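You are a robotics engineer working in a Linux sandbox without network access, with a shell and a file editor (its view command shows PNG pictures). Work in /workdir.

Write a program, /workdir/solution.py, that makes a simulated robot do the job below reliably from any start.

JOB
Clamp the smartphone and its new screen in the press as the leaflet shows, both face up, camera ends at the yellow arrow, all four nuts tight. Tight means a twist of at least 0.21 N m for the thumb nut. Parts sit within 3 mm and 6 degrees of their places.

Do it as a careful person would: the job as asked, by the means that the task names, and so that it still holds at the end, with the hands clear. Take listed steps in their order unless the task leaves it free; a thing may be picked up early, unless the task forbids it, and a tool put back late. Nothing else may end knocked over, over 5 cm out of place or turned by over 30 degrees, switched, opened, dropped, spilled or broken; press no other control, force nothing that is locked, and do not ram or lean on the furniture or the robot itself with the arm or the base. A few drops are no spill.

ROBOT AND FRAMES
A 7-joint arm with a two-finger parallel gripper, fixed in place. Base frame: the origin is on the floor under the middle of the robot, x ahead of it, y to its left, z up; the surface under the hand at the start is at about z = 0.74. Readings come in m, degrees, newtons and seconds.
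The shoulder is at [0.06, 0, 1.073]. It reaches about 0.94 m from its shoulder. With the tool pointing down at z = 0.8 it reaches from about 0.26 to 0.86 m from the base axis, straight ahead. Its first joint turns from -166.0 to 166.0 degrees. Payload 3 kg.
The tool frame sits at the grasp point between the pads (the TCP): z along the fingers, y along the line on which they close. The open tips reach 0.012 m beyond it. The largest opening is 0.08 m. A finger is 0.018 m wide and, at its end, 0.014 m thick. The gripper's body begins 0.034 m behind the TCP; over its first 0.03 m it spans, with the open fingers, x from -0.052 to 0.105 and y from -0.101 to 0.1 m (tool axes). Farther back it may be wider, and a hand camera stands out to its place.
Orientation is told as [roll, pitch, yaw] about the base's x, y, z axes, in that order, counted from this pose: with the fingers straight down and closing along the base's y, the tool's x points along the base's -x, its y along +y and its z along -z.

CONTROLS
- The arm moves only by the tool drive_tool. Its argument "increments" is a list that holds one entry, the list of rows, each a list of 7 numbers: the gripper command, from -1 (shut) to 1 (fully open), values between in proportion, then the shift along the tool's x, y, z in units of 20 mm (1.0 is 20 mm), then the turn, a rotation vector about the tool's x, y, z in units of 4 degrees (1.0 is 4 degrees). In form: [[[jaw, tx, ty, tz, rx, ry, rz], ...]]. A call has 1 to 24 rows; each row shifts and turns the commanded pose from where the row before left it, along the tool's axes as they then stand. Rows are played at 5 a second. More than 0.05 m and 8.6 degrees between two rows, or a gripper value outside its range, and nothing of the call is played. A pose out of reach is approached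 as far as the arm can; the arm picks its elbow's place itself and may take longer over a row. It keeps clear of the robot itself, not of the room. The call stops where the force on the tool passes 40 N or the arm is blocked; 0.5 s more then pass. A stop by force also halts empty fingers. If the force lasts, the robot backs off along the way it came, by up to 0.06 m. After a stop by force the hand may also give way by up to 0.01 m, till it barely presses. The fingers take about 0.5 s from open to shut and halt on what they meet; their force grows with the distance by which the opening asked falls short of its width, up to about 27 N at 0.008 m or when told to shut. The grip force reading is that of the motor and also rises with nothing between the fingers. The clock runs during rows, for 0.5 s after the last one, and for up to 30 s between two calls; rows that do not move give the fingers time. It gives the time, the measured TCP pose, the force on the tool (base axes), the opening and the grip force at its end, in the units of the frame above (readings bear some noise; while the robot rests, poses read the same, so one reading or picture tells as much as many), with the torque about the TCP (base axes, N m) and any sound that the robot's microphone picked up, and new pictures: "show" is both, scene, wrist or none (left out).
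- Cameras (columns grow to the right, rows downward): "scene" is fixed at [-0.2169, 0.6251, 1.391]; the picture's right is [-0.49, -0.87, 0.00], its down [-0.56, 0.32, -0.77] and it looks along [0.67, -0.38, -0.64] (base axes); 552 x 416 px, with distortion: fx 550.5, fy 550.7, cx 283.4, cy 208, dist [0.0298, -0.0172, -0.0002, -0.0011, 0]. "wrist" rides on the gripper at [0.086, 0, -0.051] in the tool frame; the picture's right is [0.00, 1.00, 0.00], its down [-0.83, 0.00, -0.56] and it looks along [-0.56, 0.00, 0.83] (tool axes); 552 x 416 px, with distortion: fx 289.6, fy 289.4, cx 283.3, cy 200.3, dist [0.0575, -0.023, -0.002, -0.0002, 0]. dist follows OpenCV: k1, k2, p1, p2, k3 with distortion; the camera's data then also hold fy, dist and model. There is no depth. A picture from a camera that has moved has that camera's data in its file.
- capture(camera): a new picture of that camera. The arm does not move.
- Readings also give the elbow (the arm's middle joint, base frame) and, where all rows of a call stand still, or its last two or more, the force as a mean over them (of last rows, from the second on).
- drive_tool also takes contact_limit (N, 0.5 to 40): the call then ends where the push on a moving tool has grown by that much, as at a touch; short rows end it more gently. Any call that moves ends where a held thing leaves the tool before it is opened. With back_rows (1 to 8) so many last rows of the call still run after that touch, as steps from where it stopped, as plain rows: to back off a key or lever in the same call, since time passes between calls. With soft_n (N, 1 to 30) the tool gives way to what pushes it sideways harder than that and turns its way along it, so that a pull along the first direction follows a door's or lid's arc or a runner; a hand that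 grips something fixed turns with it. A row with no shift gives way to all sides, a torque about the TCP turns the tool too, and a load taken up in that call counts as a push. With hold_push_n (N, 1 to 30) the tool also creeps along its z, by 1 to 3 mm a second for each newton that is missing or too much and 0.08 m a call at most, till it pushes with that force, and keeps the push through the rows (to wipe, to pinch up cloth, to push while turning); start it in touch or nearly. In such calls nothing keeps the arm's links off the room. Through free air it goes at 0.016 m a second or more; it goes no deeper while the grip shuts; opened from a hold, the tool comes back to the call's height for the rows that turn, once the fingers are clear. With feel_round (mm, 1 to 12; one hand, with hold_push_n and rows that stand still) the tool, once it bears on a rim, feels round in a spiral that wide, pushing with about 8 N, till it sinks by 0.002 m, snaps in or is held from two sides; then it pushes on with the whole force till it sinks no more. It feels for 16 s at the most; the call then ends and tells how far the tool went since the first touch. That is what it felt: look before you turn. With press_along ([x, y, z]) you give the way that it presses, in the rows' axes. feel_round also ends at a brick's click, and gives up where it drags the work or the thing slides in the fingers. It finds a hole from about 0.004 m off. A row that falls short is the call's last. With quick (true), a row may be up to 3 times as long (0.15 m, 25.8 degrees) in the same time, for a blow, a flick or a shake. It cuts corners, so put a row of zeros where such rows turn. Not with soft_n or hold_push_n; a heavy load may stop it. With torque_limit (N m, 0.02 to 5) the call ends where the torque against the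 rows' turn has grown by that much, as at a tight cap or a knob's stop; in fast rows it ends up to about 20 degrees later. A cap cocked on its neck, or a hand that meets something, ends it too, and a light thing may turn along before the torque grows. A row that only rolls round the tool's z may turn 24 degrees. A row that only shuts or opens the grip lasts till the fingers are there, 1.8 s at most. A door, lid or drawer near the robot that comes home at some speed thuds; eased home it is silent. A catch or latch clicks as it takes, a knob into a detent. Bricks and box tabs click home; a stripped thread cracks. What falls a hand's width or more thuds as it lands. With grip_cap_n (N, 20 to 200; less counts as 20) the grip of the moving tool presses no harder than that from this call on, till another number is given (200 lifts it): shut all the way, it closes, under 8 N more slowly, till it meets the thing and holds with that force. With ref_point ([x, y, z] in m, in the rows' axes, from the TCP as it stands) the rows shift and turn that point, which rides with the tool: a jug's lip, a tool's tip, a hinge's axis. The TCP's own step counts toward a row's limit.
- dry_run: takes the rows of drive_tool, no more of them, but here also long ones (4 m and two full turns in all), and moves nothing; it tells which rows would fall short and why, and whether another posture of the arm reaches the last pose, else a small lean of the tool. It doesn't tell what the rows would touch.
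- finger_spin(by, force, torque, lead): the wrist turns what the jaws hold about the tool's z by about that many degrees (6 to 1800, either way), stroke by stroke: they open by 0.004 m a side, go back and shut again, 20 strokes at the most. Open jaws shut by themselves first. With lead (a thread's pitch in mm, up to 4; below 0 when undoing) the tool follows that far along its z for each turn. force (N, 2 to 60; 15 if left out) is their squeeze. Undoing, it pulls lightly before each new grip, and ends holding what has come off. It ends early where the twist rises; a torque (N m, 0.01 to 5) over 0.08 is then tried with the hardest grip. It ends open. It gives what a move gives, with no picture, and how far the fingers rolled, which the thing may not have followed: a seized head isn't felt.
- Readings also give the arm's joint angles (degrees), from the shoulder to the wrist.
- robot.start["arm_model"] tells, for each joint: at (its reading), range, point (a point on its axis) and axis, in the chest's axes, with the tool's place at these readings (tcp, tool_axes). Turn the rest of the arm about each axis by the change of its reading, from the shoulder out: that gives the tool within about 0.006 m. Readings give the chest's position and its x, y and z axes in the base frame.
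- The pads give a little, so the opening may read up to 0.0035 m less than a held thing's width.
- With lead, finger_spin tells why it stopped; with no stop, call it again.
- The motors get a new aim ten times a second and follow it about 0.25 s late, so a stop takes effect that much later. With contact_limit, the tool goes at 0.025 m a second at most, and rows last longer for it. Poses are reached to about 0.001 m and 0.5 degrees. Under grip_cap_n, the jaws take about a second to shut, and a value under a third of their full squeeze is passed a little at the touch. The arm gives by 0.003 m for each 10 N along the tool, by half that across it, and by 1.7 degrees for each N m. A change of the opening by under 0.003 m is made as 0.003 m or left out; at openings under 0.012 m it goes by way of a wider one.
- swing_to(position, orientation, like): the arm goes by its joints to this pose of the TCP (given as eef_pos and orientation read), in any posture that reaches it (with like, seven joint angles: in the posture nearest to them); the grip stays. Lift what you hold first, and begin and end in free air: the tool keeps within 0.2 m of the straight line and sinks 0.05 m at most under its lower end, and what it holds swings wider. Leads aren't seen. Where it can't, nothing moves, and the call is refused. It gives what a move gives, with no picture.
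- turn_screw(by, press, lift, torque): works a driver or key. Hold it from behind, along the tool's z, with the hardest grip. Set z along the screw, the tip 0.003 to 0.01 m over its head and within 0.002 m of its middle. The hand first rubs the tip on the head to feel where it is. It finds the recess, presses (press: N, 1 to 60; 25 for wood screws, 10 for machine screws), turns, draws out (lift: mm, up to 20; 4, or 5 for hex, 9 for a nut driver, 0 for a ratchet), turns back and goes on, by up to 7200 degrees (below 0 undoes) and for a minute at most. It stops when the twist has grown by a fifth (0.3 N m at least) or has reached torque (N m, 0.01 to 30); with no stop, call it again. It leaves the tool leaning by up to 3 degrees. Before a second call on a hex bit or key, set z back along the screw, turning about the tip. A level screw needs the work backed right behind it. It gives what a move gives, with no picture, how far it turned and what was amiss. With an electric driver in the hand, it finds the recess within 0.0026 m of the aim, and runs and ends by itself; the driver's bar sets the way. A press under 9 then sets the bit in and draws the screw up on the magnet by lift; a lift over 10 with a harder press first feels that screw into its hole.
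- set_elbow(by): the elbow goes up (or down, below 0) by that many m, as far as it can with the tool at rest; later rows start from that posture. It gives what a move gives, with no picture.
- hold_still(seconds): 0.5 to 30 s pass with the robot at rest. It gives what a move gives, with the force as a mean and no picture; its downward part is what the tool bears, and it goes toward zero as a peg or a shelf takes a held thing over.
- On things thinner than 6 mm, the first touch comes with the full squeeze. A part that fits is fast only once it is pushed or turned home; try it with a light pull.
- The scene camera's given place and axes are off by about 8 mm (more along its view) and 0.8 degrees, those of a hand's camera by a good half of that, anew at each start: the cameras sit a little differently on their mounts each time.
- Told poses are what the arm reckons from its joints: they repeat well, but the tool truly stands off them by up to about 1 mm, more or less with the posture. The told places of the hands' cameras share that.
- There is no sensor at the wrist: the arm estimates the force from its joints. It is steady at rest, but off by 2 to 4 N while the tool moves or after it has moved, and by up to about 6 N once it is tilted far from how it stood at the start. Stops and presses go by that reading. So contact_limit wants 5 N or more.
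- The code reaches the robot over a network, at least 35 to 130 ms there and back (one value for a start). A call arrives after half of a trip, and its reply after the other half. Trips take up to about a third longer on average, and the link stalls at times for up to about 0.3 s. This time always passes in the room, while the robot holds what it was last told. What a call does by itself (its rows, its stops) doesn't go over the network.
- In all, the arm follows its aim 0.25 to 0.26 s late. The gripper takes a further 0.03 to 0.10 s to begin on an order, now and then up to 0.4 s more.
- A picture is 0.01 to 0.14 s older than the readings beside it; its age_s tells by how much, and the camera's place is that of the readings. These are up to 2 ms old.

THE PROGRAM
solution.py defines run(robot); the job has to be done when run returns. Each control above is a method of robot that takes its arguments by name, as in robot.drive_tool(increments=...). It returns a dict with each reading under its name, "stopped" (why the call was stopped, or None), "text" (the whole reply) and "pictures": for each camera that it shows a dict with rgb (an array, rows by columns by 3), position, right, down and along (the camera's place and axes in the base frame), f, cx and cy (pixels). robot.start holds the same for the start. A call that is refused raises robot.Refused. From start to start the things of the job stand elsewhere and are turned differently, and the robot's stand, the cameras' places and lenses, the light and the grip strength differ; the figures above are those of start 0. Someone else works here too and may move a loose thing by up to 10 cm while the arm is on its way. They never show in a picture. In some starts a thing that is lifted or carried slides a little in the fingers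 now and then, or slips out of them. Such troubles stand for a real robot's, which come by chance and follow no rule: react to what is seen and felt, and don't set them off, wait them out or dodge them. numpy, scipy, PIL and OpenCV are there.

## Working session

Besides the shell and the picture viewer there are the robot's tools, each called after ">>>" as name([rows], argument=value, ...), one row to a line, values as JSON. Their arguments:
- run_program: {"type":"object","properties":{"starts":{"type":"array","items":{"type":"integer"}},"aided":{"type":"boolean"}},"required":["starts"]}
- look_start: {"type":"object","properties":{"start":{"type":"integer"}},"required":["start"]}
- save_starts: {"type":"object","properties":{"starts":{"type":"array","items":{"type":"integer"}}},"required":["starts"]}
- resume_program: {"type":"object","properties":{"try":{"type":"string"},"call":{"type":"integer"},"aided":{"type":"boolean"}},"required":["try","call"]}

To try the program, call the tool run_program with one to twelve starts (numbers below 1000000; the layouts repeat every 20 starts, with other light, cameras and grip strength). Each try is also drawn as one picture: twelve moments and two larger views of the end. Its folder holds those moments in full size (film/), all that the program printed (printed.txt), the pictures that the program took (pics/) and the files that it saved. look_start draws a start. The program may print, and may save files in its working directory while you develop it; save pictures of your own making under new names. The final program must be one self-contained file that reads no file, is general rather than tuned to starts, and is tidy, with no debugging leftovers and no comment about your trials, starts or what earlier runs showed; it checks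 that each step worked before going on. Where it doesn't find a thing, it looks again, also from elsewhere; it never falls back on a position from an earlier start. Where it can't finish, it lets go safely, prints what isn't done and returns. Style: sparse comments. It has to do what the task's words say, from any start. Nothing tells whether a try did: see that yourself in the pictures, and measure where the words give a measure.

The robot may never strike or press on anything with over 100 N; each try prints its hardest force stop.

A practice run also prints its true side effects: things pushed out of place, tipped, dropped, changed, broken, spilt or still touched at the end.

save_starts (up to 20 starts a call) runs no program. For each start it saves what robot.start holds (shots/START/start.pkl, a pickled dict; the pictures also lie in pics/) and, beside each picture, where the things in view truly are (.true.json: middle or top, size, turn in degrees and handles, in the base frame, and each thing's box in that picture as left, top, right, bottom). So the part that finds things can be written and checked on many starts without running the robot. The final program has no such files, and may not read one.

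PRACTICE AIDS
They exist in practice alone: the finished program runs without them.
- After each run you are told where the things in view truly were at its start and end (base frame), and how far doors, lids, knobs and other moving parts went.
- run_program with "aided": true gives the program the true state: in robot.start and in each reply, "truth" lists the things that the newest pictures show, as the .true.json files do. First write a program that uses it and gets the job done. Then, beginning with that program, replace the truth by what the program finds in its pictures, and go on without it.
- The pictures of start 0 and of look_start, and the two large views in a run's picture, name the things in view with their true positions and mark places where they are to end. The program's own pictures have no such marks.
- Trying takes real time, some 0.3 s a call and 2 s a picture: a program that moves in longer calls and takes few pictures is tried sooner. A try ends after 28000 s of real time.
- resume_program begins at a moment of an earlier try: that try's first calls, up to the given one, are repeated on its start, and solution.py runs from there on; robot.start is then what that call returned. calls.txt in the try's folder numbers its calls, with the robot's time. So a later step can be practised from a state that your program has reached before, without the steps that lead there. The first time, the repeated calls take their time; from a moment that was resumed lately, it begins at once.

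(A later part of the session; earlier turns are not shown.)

```bash
cd /workdir && cat src/d_terrain.py src/f_grips.py
```

```text
# ---------------------------------------------------------------- what stands where

def lattice(xs, ys, zs):
    return np.stack(np.meshgrid(xs, ys, zs, indexing="ij"), -1).reshape(-1, 3).astype(float)


def hand_points():
    """Points on the hand's body, camera and wrist, in the tool frame."""
    across = np.linspace(-101, 101, 22)
    turn = np.linspace(0, 2 * np.pi, 24, endpoint=False)
    parts = [lattice([-19, -10, 0, 10, 19], across, [-34]), lattice([-22, 22], across, [-46]),
             lattice([-25, 25], across, [-60, -75]), lattice([-32, 32], across, [-92]),
             lattice([-10, 0, 10], [-101, 101], [-46, -60, -75, -92]),
             lattice([-52, -42, -32], np.linspace(-20, 20, 5), [-44]),
             lattice([-52], np.linspace(-20, 20, 5), [-56, -68, -80, -92]),
             lattice([88], [-25, 0, 25], [-120, -150]), lattice([65], [-40, 40], [-120, -150])]
    parts += [lattice([x], np.linspace(-17, 17, 5), [z])
              for x, z in ((98, -42), (86, -50), (74, -58), (104, -52), (109, -63), (62, -72), (50, -80), (38, -88))]
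    parts += [np.c_[r * np.cos(turn), r * np.sin(turn), 0 * turn + z]
              for r, z in ((46, -108), (48, -150), (52, -205), (50, -285))]
    return np.vstack(parts) * MM


def finger_points(opening):
    xs = np.linspace(-9, 9, 7)
    one = np.vstack([lattice(xs, np.linspace(0, 14, 6), [12]), lattice(xs, [14.5], [4, -4]),
                     lattice([-9, 9], [0, 7], [4, -6]), lattice(xs, [17], [-12]), lattice(xs, [21], [-22]),
                     lattice(xs, [25], [-32])]) * MM
    one[:, 1] += opening / 2
    return np.vstack([one, one * [1, -1, 1]])


HAND = hand_points()
TIPS, WRIST, WRIST_OFFSET, FOREARM, UPPER_ARM = 0.012, 0.207, 0.088, 0.391, 0.326


def disc(radius):
    return cv2.getStructuringElement(cv2.MORPH_ELLIPSE, (2 * radius + 1,) * 2)


class Terrain:
    """Heights over the bench on a 1 mm grid, in the press's axes."""

    HALF = np.array([660, 400])
    TALL = 1.0
    BOARD_LEAN = np.tan(np.radians(30))
    WALL_GAP = 16 * MM

    def __init__(self, press, views, parts):
        self.frame = shifted(press, -UP * PLATE)
        self.level = self.frame[2, 3]
        blockers = solids(PRESS, press, 2 * MM) + [b for p in parts for b in solids(p.shape, p.pose, 3 * MM)]
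        votes = dict.fromkeys(("wood", "blue", "gold", "seen"), 0)
        for view in views:
            image, seen = plan_view(view, self.frame, self.HALF * MM, 2 * MM, blockers)
            seen = cv2.erode(seen.astype(np.uint8), disc(1)) > 0
            for paint in votes:
                votes[paint] = votes[paint] + (seen if paint == "seen" else seen & painted(paint, image)) * 1

        def fine(mask, speck=1):
            mask = cv2.morphologyEx(mask.astype(np.uint8), cv2.MORPH_OPEN, disc(speck))
            return np.repeat(np.repeat(mask, 2, 0), 2, 1)[:-1, :-1] > 0

        bench = votes["wood"] + votes["blue"] > 0.3 * votes["seen"]
        foreign = fine(~bench & (votes["seen"] > 0), 3)
        mat = fine(votes["blue"] > 0.5 * votes["seen"])
        X, Y = np.meshgrid(*(np.arange(-h, h + 1) * MM for h in self.HALF))

        # The bench ends at a wall on one side and at boards that lean away behind the press.
        rows = foreign[np.abs(Y[:, 0] + 0.08) < 0.16] & (X[0] > 0.2)
        edge = np.median(np.where(rows.any(1), X[0, rows.argmax(1)], X.max()))
        before = np.cumsum(foreign & (Y > 0.105), 0) == 0
        foot = np.where(before & (fine(bench) | (Y < 0.105)), Y, 0).max(0).astype(np.float32)
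        foot[X[0] > edge - 0.01] = Y.max()
        foot = cv2.erode(median_filter(foot, 31)[None], np.ones((1, 9)))[0]
        front = self.front_edge(views)
        self.top = (X < edge) & (Y < foot) & (Y > front)

        clutter = foreign & self.top & (Y > front + 0.015) & (X < edge - 0.015)
        rims = cv2.dilate((fine(votes["gold"] > 0.5 * votes["seen"], 6) & self.top).astype(np.uint8), disc(6)) > 0
        depth = cv2.distanceTransform((clutter & ~rims).astype(np.uint8), cv2.DIST_L2, 3)
        mats = np.zeros(X.shape, np.uint8)
        for outline in cv2.findContours(cv2.morphologyEx((mat & self.top).astype(np.uint8), cv2.MORPH_CLOSE, disc(8)),
                                        cv2.RETR_EXTERNAL, cv2.CHAIN_APPROX_SIMPLE)[0]:
            if cv2.contourArea(outline) > 3000:
                cv2.fillConvexPoly(mats, cv2.convexHull(outline), 1)
        self.fixed = np.select([X > edge + self.WALL_GAP, Y > foot, depth > 20, rims, clutter, mats > 0],
                               [self.TALL, np.minimum((Y - foot) / self.BOARD_LEAN, 0.3), 0.25, 0.035, 0.015, 4 * MM]
                               ).astype(np.float32)
        self.stamp(self.fixed, PRESS, press)
        self.update(parts)

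    def front_edge(self, views):
        """Where the bench ends towards the robot: the strongest long edge on that side."""
        total = 0
        for view in views:
            image, seen = plan_view(view, self.frame, (0.3, 0.36), 2 * MM)
            step = norm(np.diff(image, axis=0)) * seen[1:] * seen[:-1]
            total = total + np.percentile(step, 35, axis=1)
        return (np.argmax(total[:70]) + 0.5) * 2 * MM - 0.36

    def cells(self, points):
        at = np.round(apply(inv(self.frame), points)[..., :2] / MM).astype(int) + self.HALF
        return np.clip(at[..., 1], 0, 2 * self.HALF[1]), np.clip(at[..., 0], 0, 2 * self.HALF[0])

    def stamp(self, heights, shape, T):
        prisms = [(rect(*b[:, 0], *b[:, 1]), b[:, 2]) for b in shape.boxes]
        if len(shape.outline) > 8:
            prisms = [(shape.outline, (0, shape.height))]
        for outline, zs in prisms:
            corners = apply(T, np.vstack([np.c_[outline, np.full(len(outline), z)] for z in zs]))
            mask = np.zeros(heights.shape, np.uint8)
            cv2.fillConvexPoly(mask, cv2.convexHull(np.stack(self.cells(corners)[::-1], -1).astype(np.int32)), 1)
            np.maximum(heights, corners[:, 2].max() - self.level, out=heights, where=mask > 0)

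    def update(self, parts, bumps=()):
        """Adds the parts as they lie, and the points at which the fingers have met something."""
        self.heights = self.fixed.copy()
        for part in parts:
            self.stamp(self.heights, part.shape, part.pose)
        for points in bumps:
            np.maximum.at(self.heights, self.cells(points), points[:, 2] - self.level)
        self.grown = {0: self.heights}

    def under(self, points, margin=0):
        """The height of the highest thing within margin mm of each point, in the base frame."""
        if margin not in self.grown:
            self.grown[margin] = cv2.dilate(self.heights, disc(margin))
        return self.grown[margin][self.cells(points)] + self.level

    def bare_spots(self, count=8):
        """Points of the bench's top with the most room round them, those near the press first."""
        room = cv2.distanceTransform((self.top & (self.heights == 0)).astype(np.uint8), cv2.DIST_L2, 3)
        room = np.minimum(room, 60) - np.abs(np.arange(room.shape[1]) - self.HALF[0]) / 25
        for _ in range(count):
            at = cv2.minMaxLoc(room)[3]
            cv2.circle(room, at, 40, -np.inf, -1)
            yield apply(self.frame, [*(at - self.HALF) * MM, 0])

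    def glint(self, views, blockers):
        """The point just over the bench at which most views show a bright speck, if there is one."""
        known = cv2.dilate(np.uint8((self.heights > self.fixed) & (self.fixed < 0.012)), disc(16))
        near = np.abs(np.arange(known.shape[1]) - self.HALF[0]) < 500
        room = (self.top & near & (self.fixed < 0.012) & (known == 0))[::2, ::2]
        best = 0.6, None
        for height in (0.015, 0.02):
            frame, specks = raised(self.frame, height), []
            for view in views:
                image, seen = plan_view(view, frame, self.HALF * MM, 2 * MM, blockers)
                white = image.min(-1)
                ground = cv2.morphologyEx(white, cv2.MORPH_OPEN, disc(4))
                specks.append(np.where(seen, cv2.dilate((white - ground) / (ground + 40), disc(1)), np.inf))
            count = np.isfinite(specks).sum(0)
            score = np.where(room & (count > 2), np.take_along_axis(np.sort(specks, 0), count[None] // 3, 0)[0], 0)
            _, peak, _, at = cv2.minMaxLoc(score)
            if peak > best[0]:
                best = peak, apply(self.frame, [*(np.multiply(at, 2) - self.HALF) * MM, 0.013])
        return best[1]

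    def clearance(self, poses, points, margin):
        """How far the given points of each pose stay over everything."""
        world = points @ np.swapaxes(poses[..., :3, :3], -1, -2) + poses[..., None, :3, 3]
        return (world[..., 2] - self.under(world, margin)).min(-1)



# ---------------------------------------------------------------- the job, and ways to hold its parts

class Part:
    def __init__(self, kind, T):
        self.kind, self.shape, self.pose = kind, SHAPES[kind], T
        self.name = kind.split(" on ")[0]


class Seat:
    """A part's place in the press (mm). Its guides begin at the height entry; it may come to rest slack too high."""

    def __init__(self, kind, x, y, z, entry, yaw=0, slack=0):
        self.kind, self.shape = kind, SHAPES[kind]
        self.pose, self.depth, self.slack = pose(np.array([x, y, z]) * MM, yaw), entry - z * MM, slack * MM
        self.done = False


def leaflet_steps():
    sheets = zip(SHEETS, (0, 4, 11, 13, 17))
    return ([Seat("fence", -72, 0, 0, PIN_TOP), Seat("fence", 72, 0, 0, PIN_TOP, 180)]
            + [Seat(kind, 0, 0, z, SHAPES["fence"].height) for kind, z in sheets]
            + [Seat("bar", x, 0, 25, STUD_TOP) for x in (-38, 38)]
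            + [Seat("washer", x, y, 35, STUD_TOP) for x, y in STUDS]
            + [Seat("nut", x, y, 37, STUD_TOP, slack=8) for x, y in STUDS])


class Hold:
    """The ways to grip a kind of part, plainest first, as tool poses in its frame.

    In mm: its width, the fingertips' heights over its underside, how far off its middle they may be,
    and how far under its top they have to be at least.
    """

    def __init__(self, width, tips, yaws, span=0, roll=8, pitches=range(-30, 31, 5), gaps=(6, 3.5, 1.5), bite=0.9):
        self.width, self.yaws, self.bite = width * MM, yaws, bite * MM
        alongs = np.linspace(-span, span, 2 * round(span / 6) + 1)
        options = np.meshgrid(yaws, alongs, pitches, np.arange(-roll, roll + 1, 2), gaps, tips)
        yaw, along, pitch, roll, gap, tip = np.reshape(options, (6, -1))
        cost = np.abs(along) / 12 + np.abs(pitch) / 5 + np.abs(roll) / 1.5 + (6 - gap) ** 2 / 5 + (tip - tips[0]) / 3
        height = tip - width / 2 * np.abs(np.sin(np.radians(roll)))
        poses = backed(tool_pose((heading(yaw) * along[:, None] + UP * height[:, None]) * MM, yaw, pitch, roll), TIPS)
        order = np.argsort(cost, kind="stable")
        self.poses, self.costs, self.openings = poses[order], cost[order], (width + 2 * gap[order]) * MM


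SHEETS = ("red pad", "phone", "screen", "green pad", "block")
ROUND, STEEP = range(0, 360, 15), range(-50, 51, 5)
HOLDS = {
    "fence": Hold(19, (5, 12), (90, 270), 18),
    "red pad": Hold(59, (-1,), (0, 180), 48),
    "phone": Hold(59, (0,), (0, 180), 48),
    "screen": Hold(59, (-2,), (0, 180), 48),
    "green pad": Hold(59, (-1,), (0, 180), 48),
    "block": Hold(59, (0,), (0, 180), 48),
    "bar": Hold(22, (1.5,), (90, 270), 54, 14),
    "washer": Hold(18, (-3,), ROUND, 4, 0),
    "nut": Hold(28, (2.5,), ROUND),
    "fence on its ears": Hold(20, (17, 24), (90, 270), 30),
    "fence on its back": Hold(20, (4, 10), (90, 270), 30),
    "bar on its edge": Hold(10, (12,), (90, 270), 48),
    "nut on its head": Hold(28, (1,), ROUND, roll=0, pitches=STEEP, gaps=(5,)),
    "nut on its rim": Hold(28, (9,), (0, 180), 6, pitches=STEEP, bite=16),
}
BY_ITS_ENDS = Hold(76, (10,), (0, 180), roll=0, pitches=STEEP, gaps=(2,))
# By how many degrees about its y axis a fallen part is turned before it is let go.
RIGHTING = {"fence on its ears": -65, "fence on its back": 65, "bar on its edge": 35,
            "nut on its head": 85, "nut on its rim": 75}
RESTS = {**dict.fromkeys((*SHEETS, "washer"), 11 * MM), "nut": 2 * MM}
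RAILS = lattice(np.r_[-45:-38, 39:46], range(-25, 26), [-2]) * MM
SPREAD = 0.03

Grip = namedtuple("Grip", "cost pose width opening bite target")


class Planner:
    """Chooses grips, shoves and ways that are in reach and keep the hand off everything else."""

    RING = np.array([(-180, 0, 0), (-150, -110, 0), (-50, -110, 0), (50, -110, 0), (150, -110, 0),
                     (180, 0, 0), (140, 95, 0), (40, 95, 0), (-40, 95, 0), (-140, 95, 0)]) * MM

    def __init__(self, arm, terrain, press, rests):
        self.arm, self.terrain, self.press, self.rests = arm, terrain, press, rests

    def free(self, poses):
        return (self.arm.spare_reach(poses) > 0) & (self.terrain.clearance(poses, HAND, 3) > 3 * MM)

    def roomy(self, T):
        return self.terrain.clearance(T, np.vstack([HAND, finger_points(0.06)]), 10) > 0.015

    def strain(self, poses):
        twist, bend = self.arm.twist(poses), self.arm.wrist_bend(poses)
        return np.maximum(np.abs(twist) - 90, 0) / 30 + np.maximum(5 - bend, 0) / 3

    def can_place(self, poses, width):
        return self.free(poses) & (self.terrain.clearance(poses, finger_points(width + 0.006), 1) > -0.01)

    def plan(self, part, seat):
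        """A grip that takes a part to its seat; failing a good one, to a place from where that will go better."""
        if part.kind in RIGHTING:
            return self.righting(part, self.spots(part.shape)) or self.relay(part, seat)
        direct = self.direct(part, seat)
        if direct and direct.cost < 8:
            return direct
        relay = self.relay(part, seat)
        return relay if relay and (not direct or relay.cost + 4 < direct.cost) else direct

    def direct(self, part, seat, most=None):
        return self.grip(part, HOLDS[part.kind], part.shape.alike([self.press @ seat.pose]), most)

    def relay(self, part, seat, away=False):
        """A grip that takes a part to rails or a bare spot, where it can be had with a plain one."""
        def handy(places):
            parts = [Part(part.kind, T) for T in part.shape.alike(places)]
            if part.kind in RIGHTING:
                return [p.pose for p in parts if self.righting(p, [p.pose])]
            return [p.pose for p in parts if getattr(self.direct(p, seat, 400), "cost", np.inf) < 10]

        shifts = [] if away else product((-0.014, 0.014), (-0.01, 0, 0.01))
        rests = self.rests + [levelled(part.pose) @ pose([x, y, 0]) for x, y in shifts]
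        rests = [T for T in rests if part.kind in SHEETS and 0 < self.terrain.clearance(T, part.shape.rim, 8) < 0.014
                 and T[2, 3] < self.press[2, 3]]
        return self.grip(part, HOLDS[part.kind], handy(rests) or handy(self.spots(part.shape)))

    def spots(self, shape):
        places = [pose(xyz, yaw_of(self.press) + yaw)
                  for xyz in self.terrain.bare_spots() for yaw in range(0, shape.period or 1, 45)]
        return [T for T in places if self.terrain.clearance(T, shape.rim, 20) > -MM][:12]

    def righting(self, part, spots):
        shape, hold = part.shape, BY_ITS_ENDS if part.name == "fence" else HOLDS[part.kind]
        turned = pose(rot=spin([0, np.radians(RIGHTING[part.kind]), 0]))
        turned[:3, 3] = -apply(turned, middle(shape, np.eye(4))) * [1, 0, 0] - UP * apply(turned, shape.rim)[:, 2].min()
        places = [T @ turned for T in shape.alike(spots)] if shape.period else shape.alike([T @ turned for T in spots])
        grips = (self.grip(part, hold, [raised(T, rise) for T in places]) for rise in np.arange(3) * shape.radius / 4)
        return next(filter(None, grips), None)

    def grip(self, part, hold, targets, most=None):
        """The plainest grip by which a part can be taken where it lies and set down at one of the targets."""
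        best = None
        for first in range(0, most or len(hold.poses), 400) if targets else ():
            if best and best.cost <= hold.costs[first]:
                break
            for opening in np.unique(hold.openings):
                index = first + np.flatnonzero(hold.openings[first:first + 400] == opening)
                grips = [best, *self.grips(part, hold, targets, index, opening)]
                best = min(filter(None, grips), key=lambda g: g.cost, default=None)
        return best

    def grips(self, part, hold, targets, index, opening):
        shape, arm = part.shape, self.arm
        at = part.pose @ hold.poses[index]
        fingers = np.vstack([finger_points(opening), finger_points(hold.width - MM)])
        lift = np.maximum(0, 0.6 * MM - self.terrain.clearance(at, fingers, 1))
        at = raised(at, lift)
        local = inv(part.pose) @ at
        bite = shape.face - (local[:, 2] @ [0, 0, TIPS, 1] + np.abs(local[:, 2, 1]) * hold.width / 2)
        cost = hold.costs[index] + lift / 0.002 + self.strain(at) + np.maximum(0, 3.5 - bite / MM) * 3
        keep = np.flatnonzero(bite > max(hold.bite, min(0.4 * shape.face - MM, 4 * MM)))
        keep = keep[self.free(at[keep])]
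        for back in (0.015, 0.035):
            near = backed(at[keep], back)
            keep = keep[self.free(near) & (self.terrain.clearance(near, fingers, 1) > 0)]
        for target in targets if len(keep) else ():
            to = target @ local[keep]
            total = cost[keep] + self.strain(to) + np.abs(arm.twist(to) - arm.twist(at[keep])) / 200
            total += np.abs(arm.twist(at[keep]) - arm.twist(arm.aim)) / 300 + np.maximum(0, 0.8 + to[:, 2, 2]) * 25
            fine = np.flatnonzero(self.can_place(to, hold.width))
            if len(fine):
                k = fine[total[fine].argmin()]
                yield Grip(total[k], local[keep[k]], hold.width, opening, bite[keep[k]], target)

    @staticmethod
    def touches(part):
        """Tool poses that push a sheet by an edge, or drag another part by its top, with their ways and costs."""
        shape, sheet = part.shape, part.kind in SHEETS
        yaws = (0, 90, 180, 270) if sheet else np.add(HOLDS[part.kind].yaws, 90)
        sides, asides = ((-1, 1), range(-3, 4)) if sheet else (0, (-4, 0, 4) if part.kind == "washer" else 0)
        yaw, pitch, side, aside = np.reshape(np.meshgrid(yaws, range(-40, 41, 5), sides, asides), (4, -1))
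        ways = heading(yaw) * side[:, None]
        tips = ways * ((ways @ shape.rim.T).min(1) - 0.009)[:, None]
        tips += heading(yaw + 90 * sheet) * aside[:, None] * shape.rim.max(0) / 5
        tips[:, 2] = (MM if sheet else shape.face) + 0.009 * np.abs(np.sin(np.radians(pitch)))
        return backed(tool_pose(tips, yaw, pitch), TIPS), ways, np.abs(pitch) / 5 + np.abs(aside)

    def shove(self, part, seat):
        """Tool poses that slide a part to the nearest place where it can be gripped; a sheet stays on its rails."""
        shape, terrain, start, sheet = part.shape, self.terrain, levelled(part.pose), part.kind in SHEETS
        touches, ways, costs = self.touches(part)
        firsts = touches.copy()
        firsts[:, :3, 3] -= 0.005 * ways
        fingers = finger_points(SPREAD * bool(shape.period))
        steps = [(i, j, 0) for i, j in product((-1, 0, 1), repeat=2)] + [(0, 0, -1), (0, 0, 1)] * bool(shape.period)
        queue, seen = [(0, (0, 0, 0), [], costs)], {(0, 0, 0)}
        while queue and len(seen) < 4000:
            length, node, path, costs = heappop(queue)
            T = start @ pose(np.r_[node[:2], 0] * (0.002 if sheet else 0.01), 10 * node[2])
            rim = apply(T, shape.rim)
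            if path and not ((terrain.under(rim, 2) < T[2, 3] + 2.5 * MM) & terrain.top[terrain.cells(rim)]).all():
                continue
            poses = T @ (touches if path else firsts)
            costs = np.where(self.free(poses) & (terrain.clearance(poses, fingers, 1) > -0.5 * MM), costs, np.inf)
            if costs.min() == np.inf or (sheet and length > 8):
                continue
            ends = (nudged(T, share * offset(T, path[-1])) for share in (0, -0.3, 0.3))
            if path and all(self.can_take(Part(part.kind, end), seat) for end in ends):
                k = (costs + self.strain(poses)).argmin()
                return np.array([start @ firsts[k], *((path + [T])[1:14] @ touches[k])])
            for step in steps:
                after, fits = tuple(np.add(node, step)), ~ways.any(1) | (norm(ways - step) < 0.1)
                if after not in seen and fits.any():
                    seen.add(after)
                    heappush(queue, (length + norm(step), after, path + [T], np.where(fits, costs, np.inf)))
        return None

    def sweep(self, point, wanted):
        """Tool poses that brush the shut fingers through a point, heading about as wanted if there is room."""
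        options = np.meshgrid(range(0, 360, 15), range(0, 360, 90), range(-30, 31, 10), (0, -0.008, 0.008))
        angle, yaw, pitch, aside = np.reshape(options, (4, -1))
        tips = point + heading(angle + 90) * aside[:, None] + np.outer(0.009 * np.abs(np.sin(np.radians(pitch))), UP)
        paths = np.array([backed(tool_pose(tips - back * heading(angle), angle + yaw, pitch), TIPS)
                          for back in (0.028, 0.014, 0)])
        fine = (self.free(paths) & (self.terrain.clearance(paths, finger_points(0), 1) > 0)).all(0)
        landing = self.terrain.under(point + 0.014 * heading(angle), 6) - self.terrain.level
        cost = np.abs(wrap(angle - wanted, 180)) / 30 + np.abs(pitch) / 10 + (np.abs(aside) + landing) / 0.004
        return paths[:, np.where(fine, cost + self.strain(paths[0]), np.inf).argmin()] if fine.any() else None

    def can_take(self, part, seat):
        if part.kind in SHEETS:
            grip = self.plan(part, seat)
            return grip and grip.bite > 2.2 * MM
        if part.kind in RIGHTING:
            return self.grip(part, HOLDS[part.kind], [part.pose], 800)
        return self.direct(part, seat, 800)

    def way(self, goal, load, headroom):
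        """Legs to goal that clear everything. A load is taken by the way that keeps it lowest, lest it fall."""
        start = self.arm.aim
        ring = list(apply(self.press, self.RING))
        pairs = list(zip(ring, ring[1:] + ring[:1]))
        ring.sort(key=lambda p: norm(p - start[:3, 3]) + norm(p - goal[:3, 3]))
        best = None
        for vias in [[], [(start[:3, 3] + goal[:3, 3]) / 2], *([p] for p in ring), *pairs, *(p[::-1] for p in pairs)]:
            corners = np.array([start[:3, 3], *vias, goal[:3, 3]])
            run = np.r_[0, np.cumsum(norm(np.diff(corners[:, :2], axis=0)) + 1e-6)]
            plans = [(corners, run / run[-1])]
            if vias:
                plans += [(corners, np.minimum(run / run[-2], 1)),
                          (np.insert(corners, 1, corners[1], 0), np.r_[0, 0, np.ones(len(vias) + 1)])]
            for corners, shares in plans:
                cost, poses = self.traverse(start, goal, corners, shares, load, headroom)
                if not best or cost < best[0]:
                    best = cost, poses
            if load is None and best[1][:, 2, 3].max() < max(start[2, 3], goal[2, 3]) + 0.08 and best[0] < 1e4:
                break
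        return best[1][0], best[1], goal

    def traverse(self, start, goal, corners, shares, load, headroom):
        """Close poses through corners, with these shares of the turn done at them, just over the terrain."""
        turn = strides(self.arm.between(start, goal, np.linspace(0, 1, 9)))[1].sum()
        steps = np.maximum(norm(np.diff(corners[:, :2], axis=0)) / 0.005, np.diff(shares) * turn / 1.4)
        marks = np.r_[0, np.cumsum(np.ceil(steps + 1e-6))]
        index = np.arange(marks[-1] + 1)
        poses = self.arm.between(start, goal, np.interp(index, marks, shares))
        poses[:, :3, 3] = np.transpose([np.interp(index, marks, axis) for axis in corners.T]) * [1, 1, 0]
        widest = max(self.arm.opening, (self.arm.jaw + 1) * 0.04)
        low = np.vstack([finger_points(widest), lattice([-0.006, 0.006], np.linspace(-0.4, 0.4, 5) * widest, [TIPS])])
        if load is not None:
            low = np.vstack([low, *(load + share * (load.mean(0) - load) for share in (0, 0.25, 0.5, 0.8))])
        hand, ends = self.terrain.clearance(poses, HAND, 3), [0, 1, -2, -1]
        hand[ends] = self.terrain.clearance(poses[ends], HAND, 0)
        need = headroom - np.minimum(hand, self.terrain.clearance(poses, low, 6))
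        need = np.maximum(need, self.terrain.level + 0.013 + headroom - (low @ poses[:, 2, :3].T).min(0))
        if load is None:
            need = np.maximum(need, np.linspace(start[2, 3], goal[2, 3], len(index)))
        need[[0, -1]] = np.maximum(need[[0, -1]], [start[2, 3], goal[2, 3]])
        poses[:, 2, 3] = (need - 0.008 * np.maximum(np.abs(index - index[:, None]) - 2, 0)).max(1)
        cost = len(index) + np.abs(np.diff(np.r_[start[2, 3], poses[:, 2, 3], goal[2, 3]])).sum() / 0.005
        if load is not None:
            points = load @ np.swapaxes(poses[:, :3, :3], 1, 2) + poses[:, None, :3, 3]
            heights = np.array([points[..., 2].min(1), self.terrain.under(points, 6).max(1)]) - self.terrain.level
            cost += ((heights / [[0.04], [0.025]]) ** 2).sum()
        return cost + 1e4 * (self.arm.spare_reach(poses).min() < -0.002), poses
```

```bash
cd /workdir && python3 -c "
import cv2, numpy as np
ids=[303,305,308,310,316,318,324,327,329,337,340,349,351,353,356,358,360,362,364,366]
ims=[]
for i in ids:
    im=cv2.imread(f'runs/054_start170/pics/{i:03d}_wrist.png'); im=cv2.resize(im,(414,312),interpolation=cv2.INTER_AREA); cv2.putText(im,str(i),(5,20),0,0.7,(0,0,255),2); ims.append(im)
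cv2.imwrite('m170.png',np.vstack([np.hstack(ims[k:k+4]) for k in range(0,20,4)]))
"; cat runs/054_start170/pics/340_wrist.json; awk '$2>460 && $2<560' runs/054_start170/calls.txt | tr '\n' ';'
```

```text
{"position": [0.5079, 0.2718, 0.8904], "right": [-0.9998, -0.006, -0.0164], "down": [-0.0142, 0.8316, 0.5552], "along": [0.0103, 0.5553, -0.8316], "f": 289.6, "cx": 283.3, "cy": 200.3, "fy": 289.4, "dist": [0.0575, -0.023, -0.002, -0.0002, 0], "model": "radial", "age_s": 0.04}297 460.3 s drive_tool;298 461.2 s drive_tool;299 462.8 s drive_tool;300 462.9 s capture;301 467.3 s drive_tool;302 467.4 s capture;303 468.3 s drive_tool;304 469.1 s drive_tool;305 470.9 s drive_tool;306 472.1 s drive_tool;307 476.2 s drive_tool;308 477.7 s drive_tool;309 479.5 s drive_tool;310 480.9 s drive_tool;311 481.1 s capture;312 484.4 s drive_tool;313 484.5 s capture;314 489.0 s drive_tool;315 489.1 s capture;316 493.5 s drive_tool;317 493.7 s capture;318 496.1 s drive_tool;319 496.2 s capture;320 498.9 s drive_tool;321 499.0 s capture;322 502.1 s drive_tool;323 502.2 s capture;324 505.2 s drive_tool;325 505.3 s capture;326 509.6 s drive_tool;327 509.7 s capture;328 518.4 s drive_tool;329 518.5 s capture;330 521.0 s drive_tool;331 521.1 s capture;332 523.8 s drive_tool;333 523.9 s capture;334 526.9 s drive_tool;335 527.0 s capture;336 530.3 s drive_tool;337 530.4 s capture;338 534.6 s drive_tool;339 534.7 s capture;340 537.7 s drive_tool;341 537.9 s capture;342 540.7 s drive_tool;343 540.8 s capture;344 543.7 s drive_tool;345 543.8 s capture;346 546.8 s drive_tool;347 547.0 s capture;348 549.6 s drive_tool;349 549.7 s capture;
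```

View /workdir/m170.png

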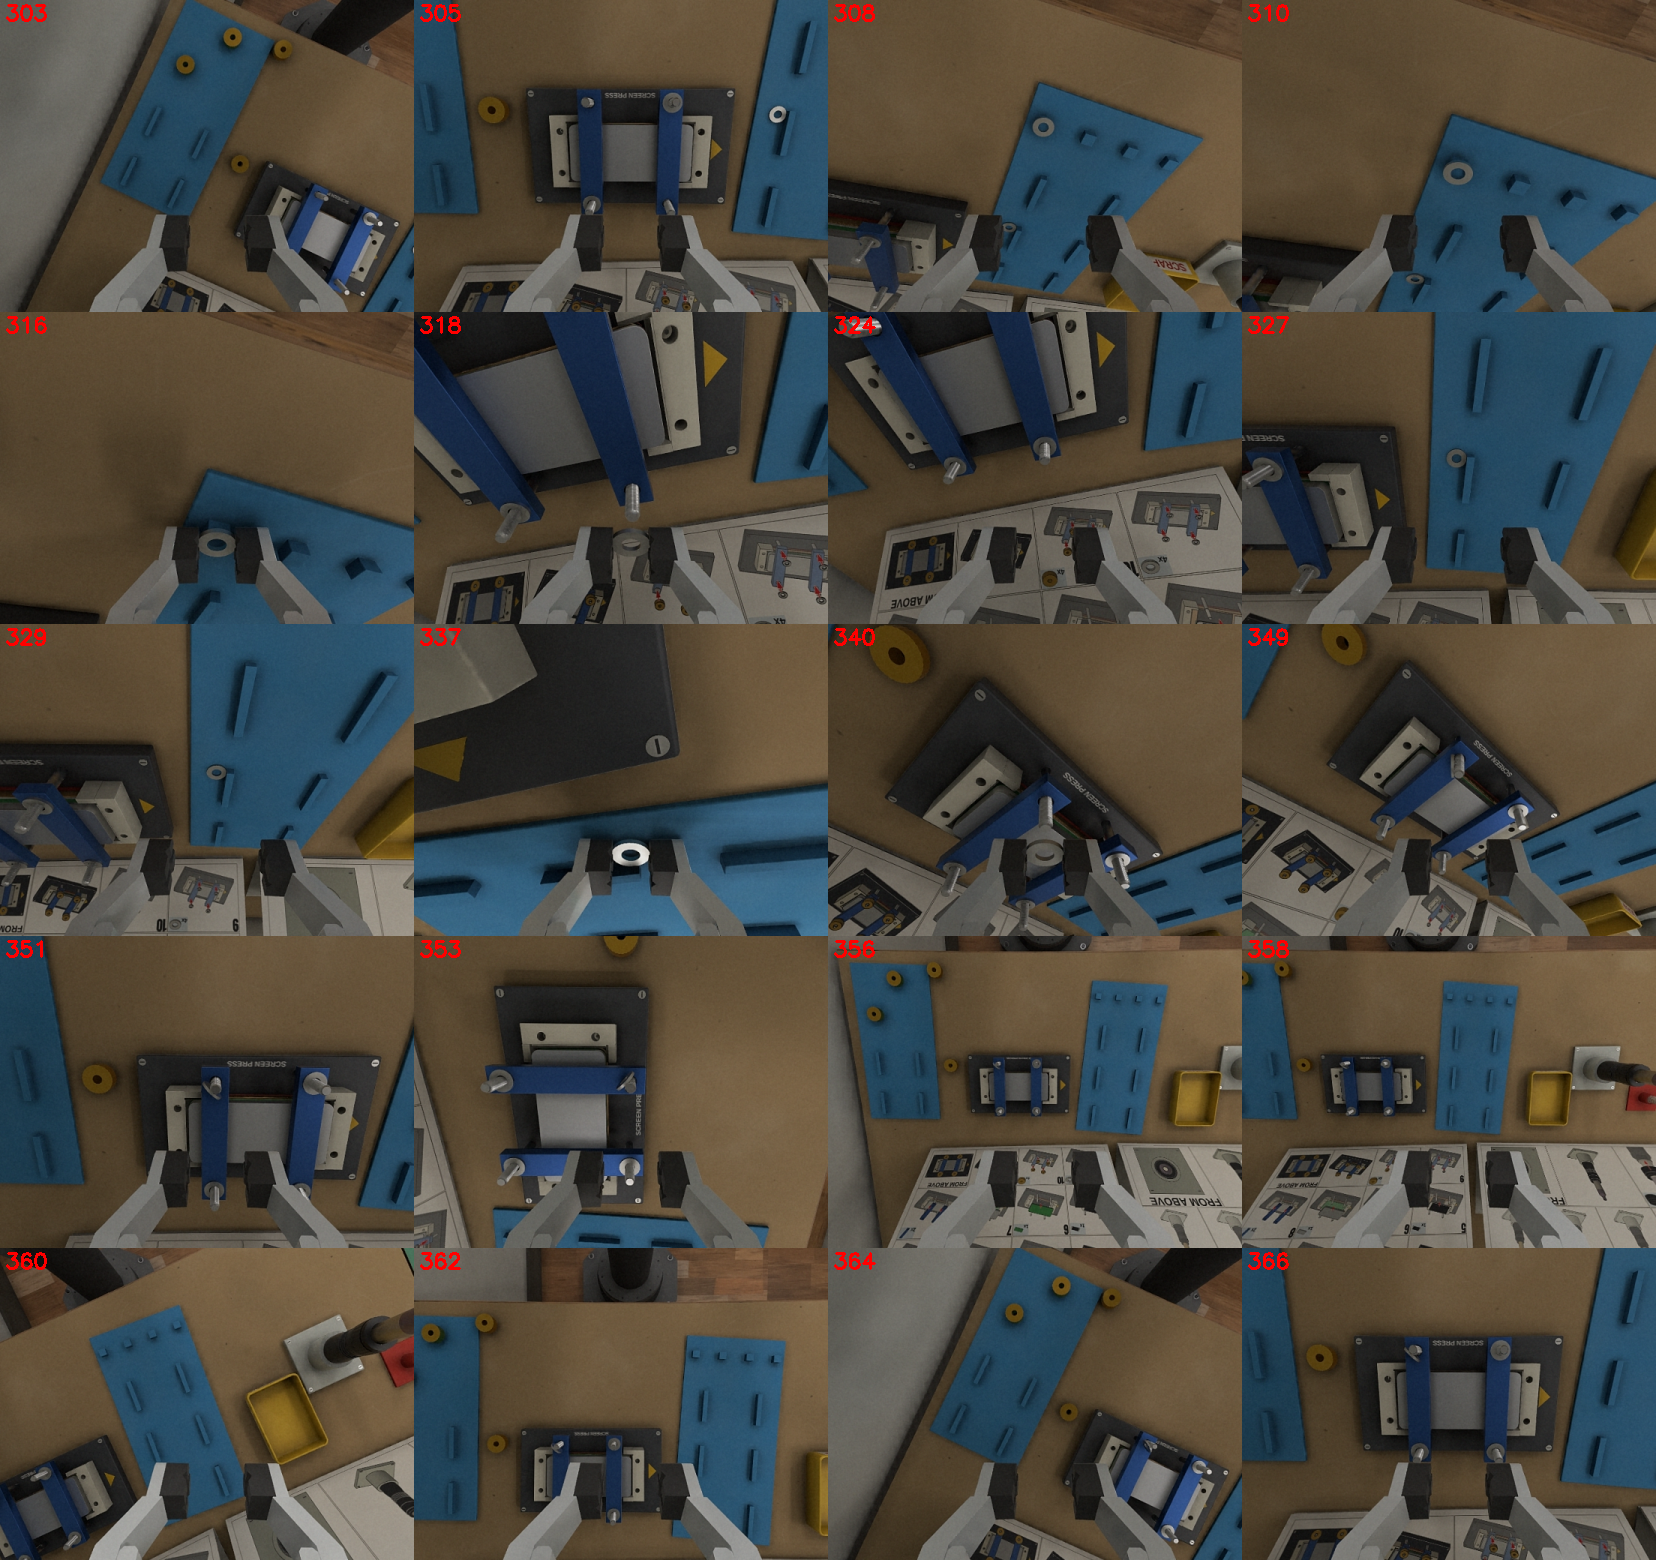

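```bash
cd /workdir && python3 -c "
import cv2, numpy as np
crops=[(316,290,305),(318,290,300),(329,290,200),(337,290,305),(340,290,290),(349,290,185),(351,283,200),(353,283,195)]
ims=[]
for i,x,y in crops:
    im=cv2.imread(f'runs/054_start170/pics/{i:03d}_wrist.png')[y-60:y+60,x-60:x+60]; im=cv2.resize(im,(420,420),interpolation=cv2.INTER_CUBIC); im=np.clip(im*1.6,0,255).astype(np.uint8); cv2.putText(im,str(i),(5,20),0,0.7,(0,0,255),2); ims.append(im)
cv2.imwrite('m170b.png',np.vstack([np.hstack(ims[k:k+4]) for k in range(0,8,4)]))
"; cat src/e_arm.py
```

```text
# ---------------------------------------------------------------- moving

class Arm:
    """Moves the tool between absolute poses and keeps track of the commanded one."""

    def __init__(self, robot):
        self.robot = robot
        self.mount, self.tint = np.eye(4), 1.0
        self.note(robot.start)
        self.aim = self.pose.copy()
        self.jaw = 1.0
        self.shoulder = np.array(robot.start["chest position"]) + robot.start["arm_model"]["point"][0]
        self.told_mount = inv(self.pose) @ self.look().told

    def note(self, reply):
        self.reply = reply
        self.pose = read_pose(reply)
        self.opening = reply["grip_width"]
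        self.stopped = reply["stopped"]

    def bearing(self, T):
        return np.degrees(np.arctan2(T[..., 1, 3] - self.shoulder[1], T[..., 0, 3] - self.shoulder[0]))

    def twist(self, T):
        """The wrist's turn from the middle of its range, were the tool at T."""
        return wrap(tool_yaw(T) - self.bearing(T) - 45)

    def spare_reach(self, T):
        axis = T[..., :3, 2]
        wrist = T[..., :3, 3] - WRIST * axis - self.shoulder
        along = (wrist * axis).sum(-1)
        outer = UPPER_ARM + FOREARM - np.hypot(along, np.sqrt(norm(wrist) ** 2 - along ** 2) - WRIST_OFFSET)
        return np.minimum(outer, norm(wrist[..., :2]) - 0.2)

    def wrist_bend(self, T):
        """The angle from the forearm down to the tool. Near and below zero the elbow has to swing out."""
        outwards = heading(self.bearing(T))
        lean = np.arctan2((T[..., :3, 2] * outwards).sum(-1), -T[..., 2, 2])
        wrist = T[..., :3, 3] - WRIST * T[..., :3, 2] - self.shoulder
        x, z = (wrist * outwards).sum(-1) - WRIST_OFFSET * np.cos(lean), wrist[..., 2] - WRIST_OFFSET * np.sin(lean)
        cosine = (x * x + z * z + FOREARM ** 2 - UPPER_ARM ** 2) / (2 * FOREARM * np.hypot(x, z))
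        return np.degrees(np.arctan2(x, -z) - np.arccos(np.clip(cosine, -1, 1)) - lean) - 12

    def play(self, poses, **options):
        """Sends poses as rows; returns False if a call was stopped."""
        for k in range(0, len(poses), 24):
            aims = [self.aim, *poses[k:k + 24]]
            steps = [offset(inv(a) @ b, np.eye(4)) for a, b in zip(aims, aims[1:])]
            rows = [np.r_[self.jaw, s[:3] / 0.02, np.degrees(s[3:]) / 4].round(6).tolist() for s in steps]
            self.note(self.robot.drive_tool(increments=[rows], **options))
            self.aim = aims[-1]
            error = offset(self.pose, self.aim)
            if self.stopped or norm(error[:3]) > 0.006 or norm(error[3:]) > 0.06:
                self.aim = self.pose.copy()
                return False
        return True

    def between(self, start, goal, shares):
        """Poses at these shares of the way from start to goal, turning the wrist the way its range allows."""
        swing = wrap(tool_yaw(goal) - tool_yaw(start))
        if abs(swing) > 20:
            now = -45 - self.reply["joint angles"][6]
            swing = (self.twist(goal) - now - wrap(self.twist(start) - now)
                     + wrap(self.bearing(goal) - self.bearing(start)))
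        swing = UP * np.radians(swing)
        lean = offset(pose(rot=spin(-swing)) @ goal, start)[3:]
        poses = np.tile(start, (len(shares), 1, 1))
        poses[:, :3, :3] = spin(np.outer(shares, swing)) @ spin(np.outer(shares, lean)) @ start[:3, :3]
        poses[:, :3, 3] += np.outer(shares, goal[:3, 3] - start[:3, 3])
        return poses

    def go(self, *legs, step=0.038, **options):
        """Eases along each leg: a pose to go straight to, or many close ones to follow."""
        rows = [self.aim]
        for leg in legs:
            poses = self.between(rows[-1], leg, np.linspace(0, 1, 400)) if leg.ndim == 2 else leg
            effort = np.r_[0, np.cumsum(np.maximum(*strides(poses) / [[step], [7.2]]))]
            n = int(np.ceil(effort[-1] * 1.05))
            speeds = np.ones(1) if n < 2 else np.r_[0.5, np.ones(n - 1), 0.5]
            marks = np.searchsorted(effort, np.cumsum(speeds)[:-1] / speeds.sum() * effort[-1])
            rows += [*poses[marks], poses[-1], poses[-1]]
        return self.play(rows[1:-1], **options)

    def feel_to(self, goal, step=0.01):
        """Goes towards goal until something is in the way; gives the distance that is left."""
        left = np.inf
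        for _ in range(4):
            arrived = self.go(goal, step=step, contact_limit=7)
            before, left = left, norm(goal[:3, 3] - self.pose[:3, 3])
            if arrived or left < 0.003 or left > before - 0.001:
                break
        return left

    def settle(self, goal, within=0.35 * MM):
        """Works off what the joints' friction leaves of the way to a nearby goal."""
        for _ in range(4):
            error = offset(goal, self.pose)
            if norm(error[:2]) < within and abs(error[2]) < 2 * within and norm(error[3:]) < 18 * within:
                break
            if norm(error[:3]) > 0.01 or norm(error[3:]) > 0.1 or not self.play([nudged(self.aim, 0.8 * error)]):
                break

    def set_jaw(self, width):
        self.jaw = float(np.clip(width / 0.04 - 1, -1, 1))

    def open_to(self, width):
        self.set_jaw(width)
        self.play([self.aim] * 4)

    def squeeze(self, opening):
        """Shuts the fingers towards an opening; the hand gives way if one of them catches."""
        before = self.pose
        self.set_jaw(opening)
        self.play([self.aim] * 4, soft_n=12)
        if norm(self.pose[:3, 3] - before[:3, 3]) > 0.002:
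            self.aim = self.pose.copy()

    def holds(self, width):
        return abs(self.opening - width + MM) < 0.003 and self.reply["grasp_force"] > 5

    def lift_elbow(self):
        """The elbow drifts sideways over many moves, and there may be a wall."""
        side = np.cross(UP, apply(self.pose, [0, 0, -WRIST]) - self.shoulder)
        if abs((self.reply["elbow"] - self.shoulder) @ side) > 0.05 * norm(side):
            self.adopt(self.robot.set_elbow(by=0.15))
            log("elbow", self.reply["elbow"], self.reply["joint angles"], self.reply["text"][-150:].replace("\n", " "))  # DEV

    def adopt(self, reply):
        """Takes over from a call that moved the tool by itself."""
        self.note(reply)
        self.aim = self.pose.copy()

    def look(self):
        picture = self.robot.capture(camera="wrist")["pictures"]["wrist"]
        return View(picture, self.mount, self.pose, self.opening, self.tint)

    def viewpoint(self, target, yaw, slant, distance):
        """The tool pose from which the camera sees target from that far, slant degrees off the vertical."""
        along = self.told_mount[:3, 2]
        T = tool_pose((0, 0, 0), yaw, np.degrees(np.arctan2(-along[0], along[2])) - slant)
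        camera = T @ self.told_mount
        return shifted(T, target - distance * camera[:3, 2] - camera[:3, 3])
```

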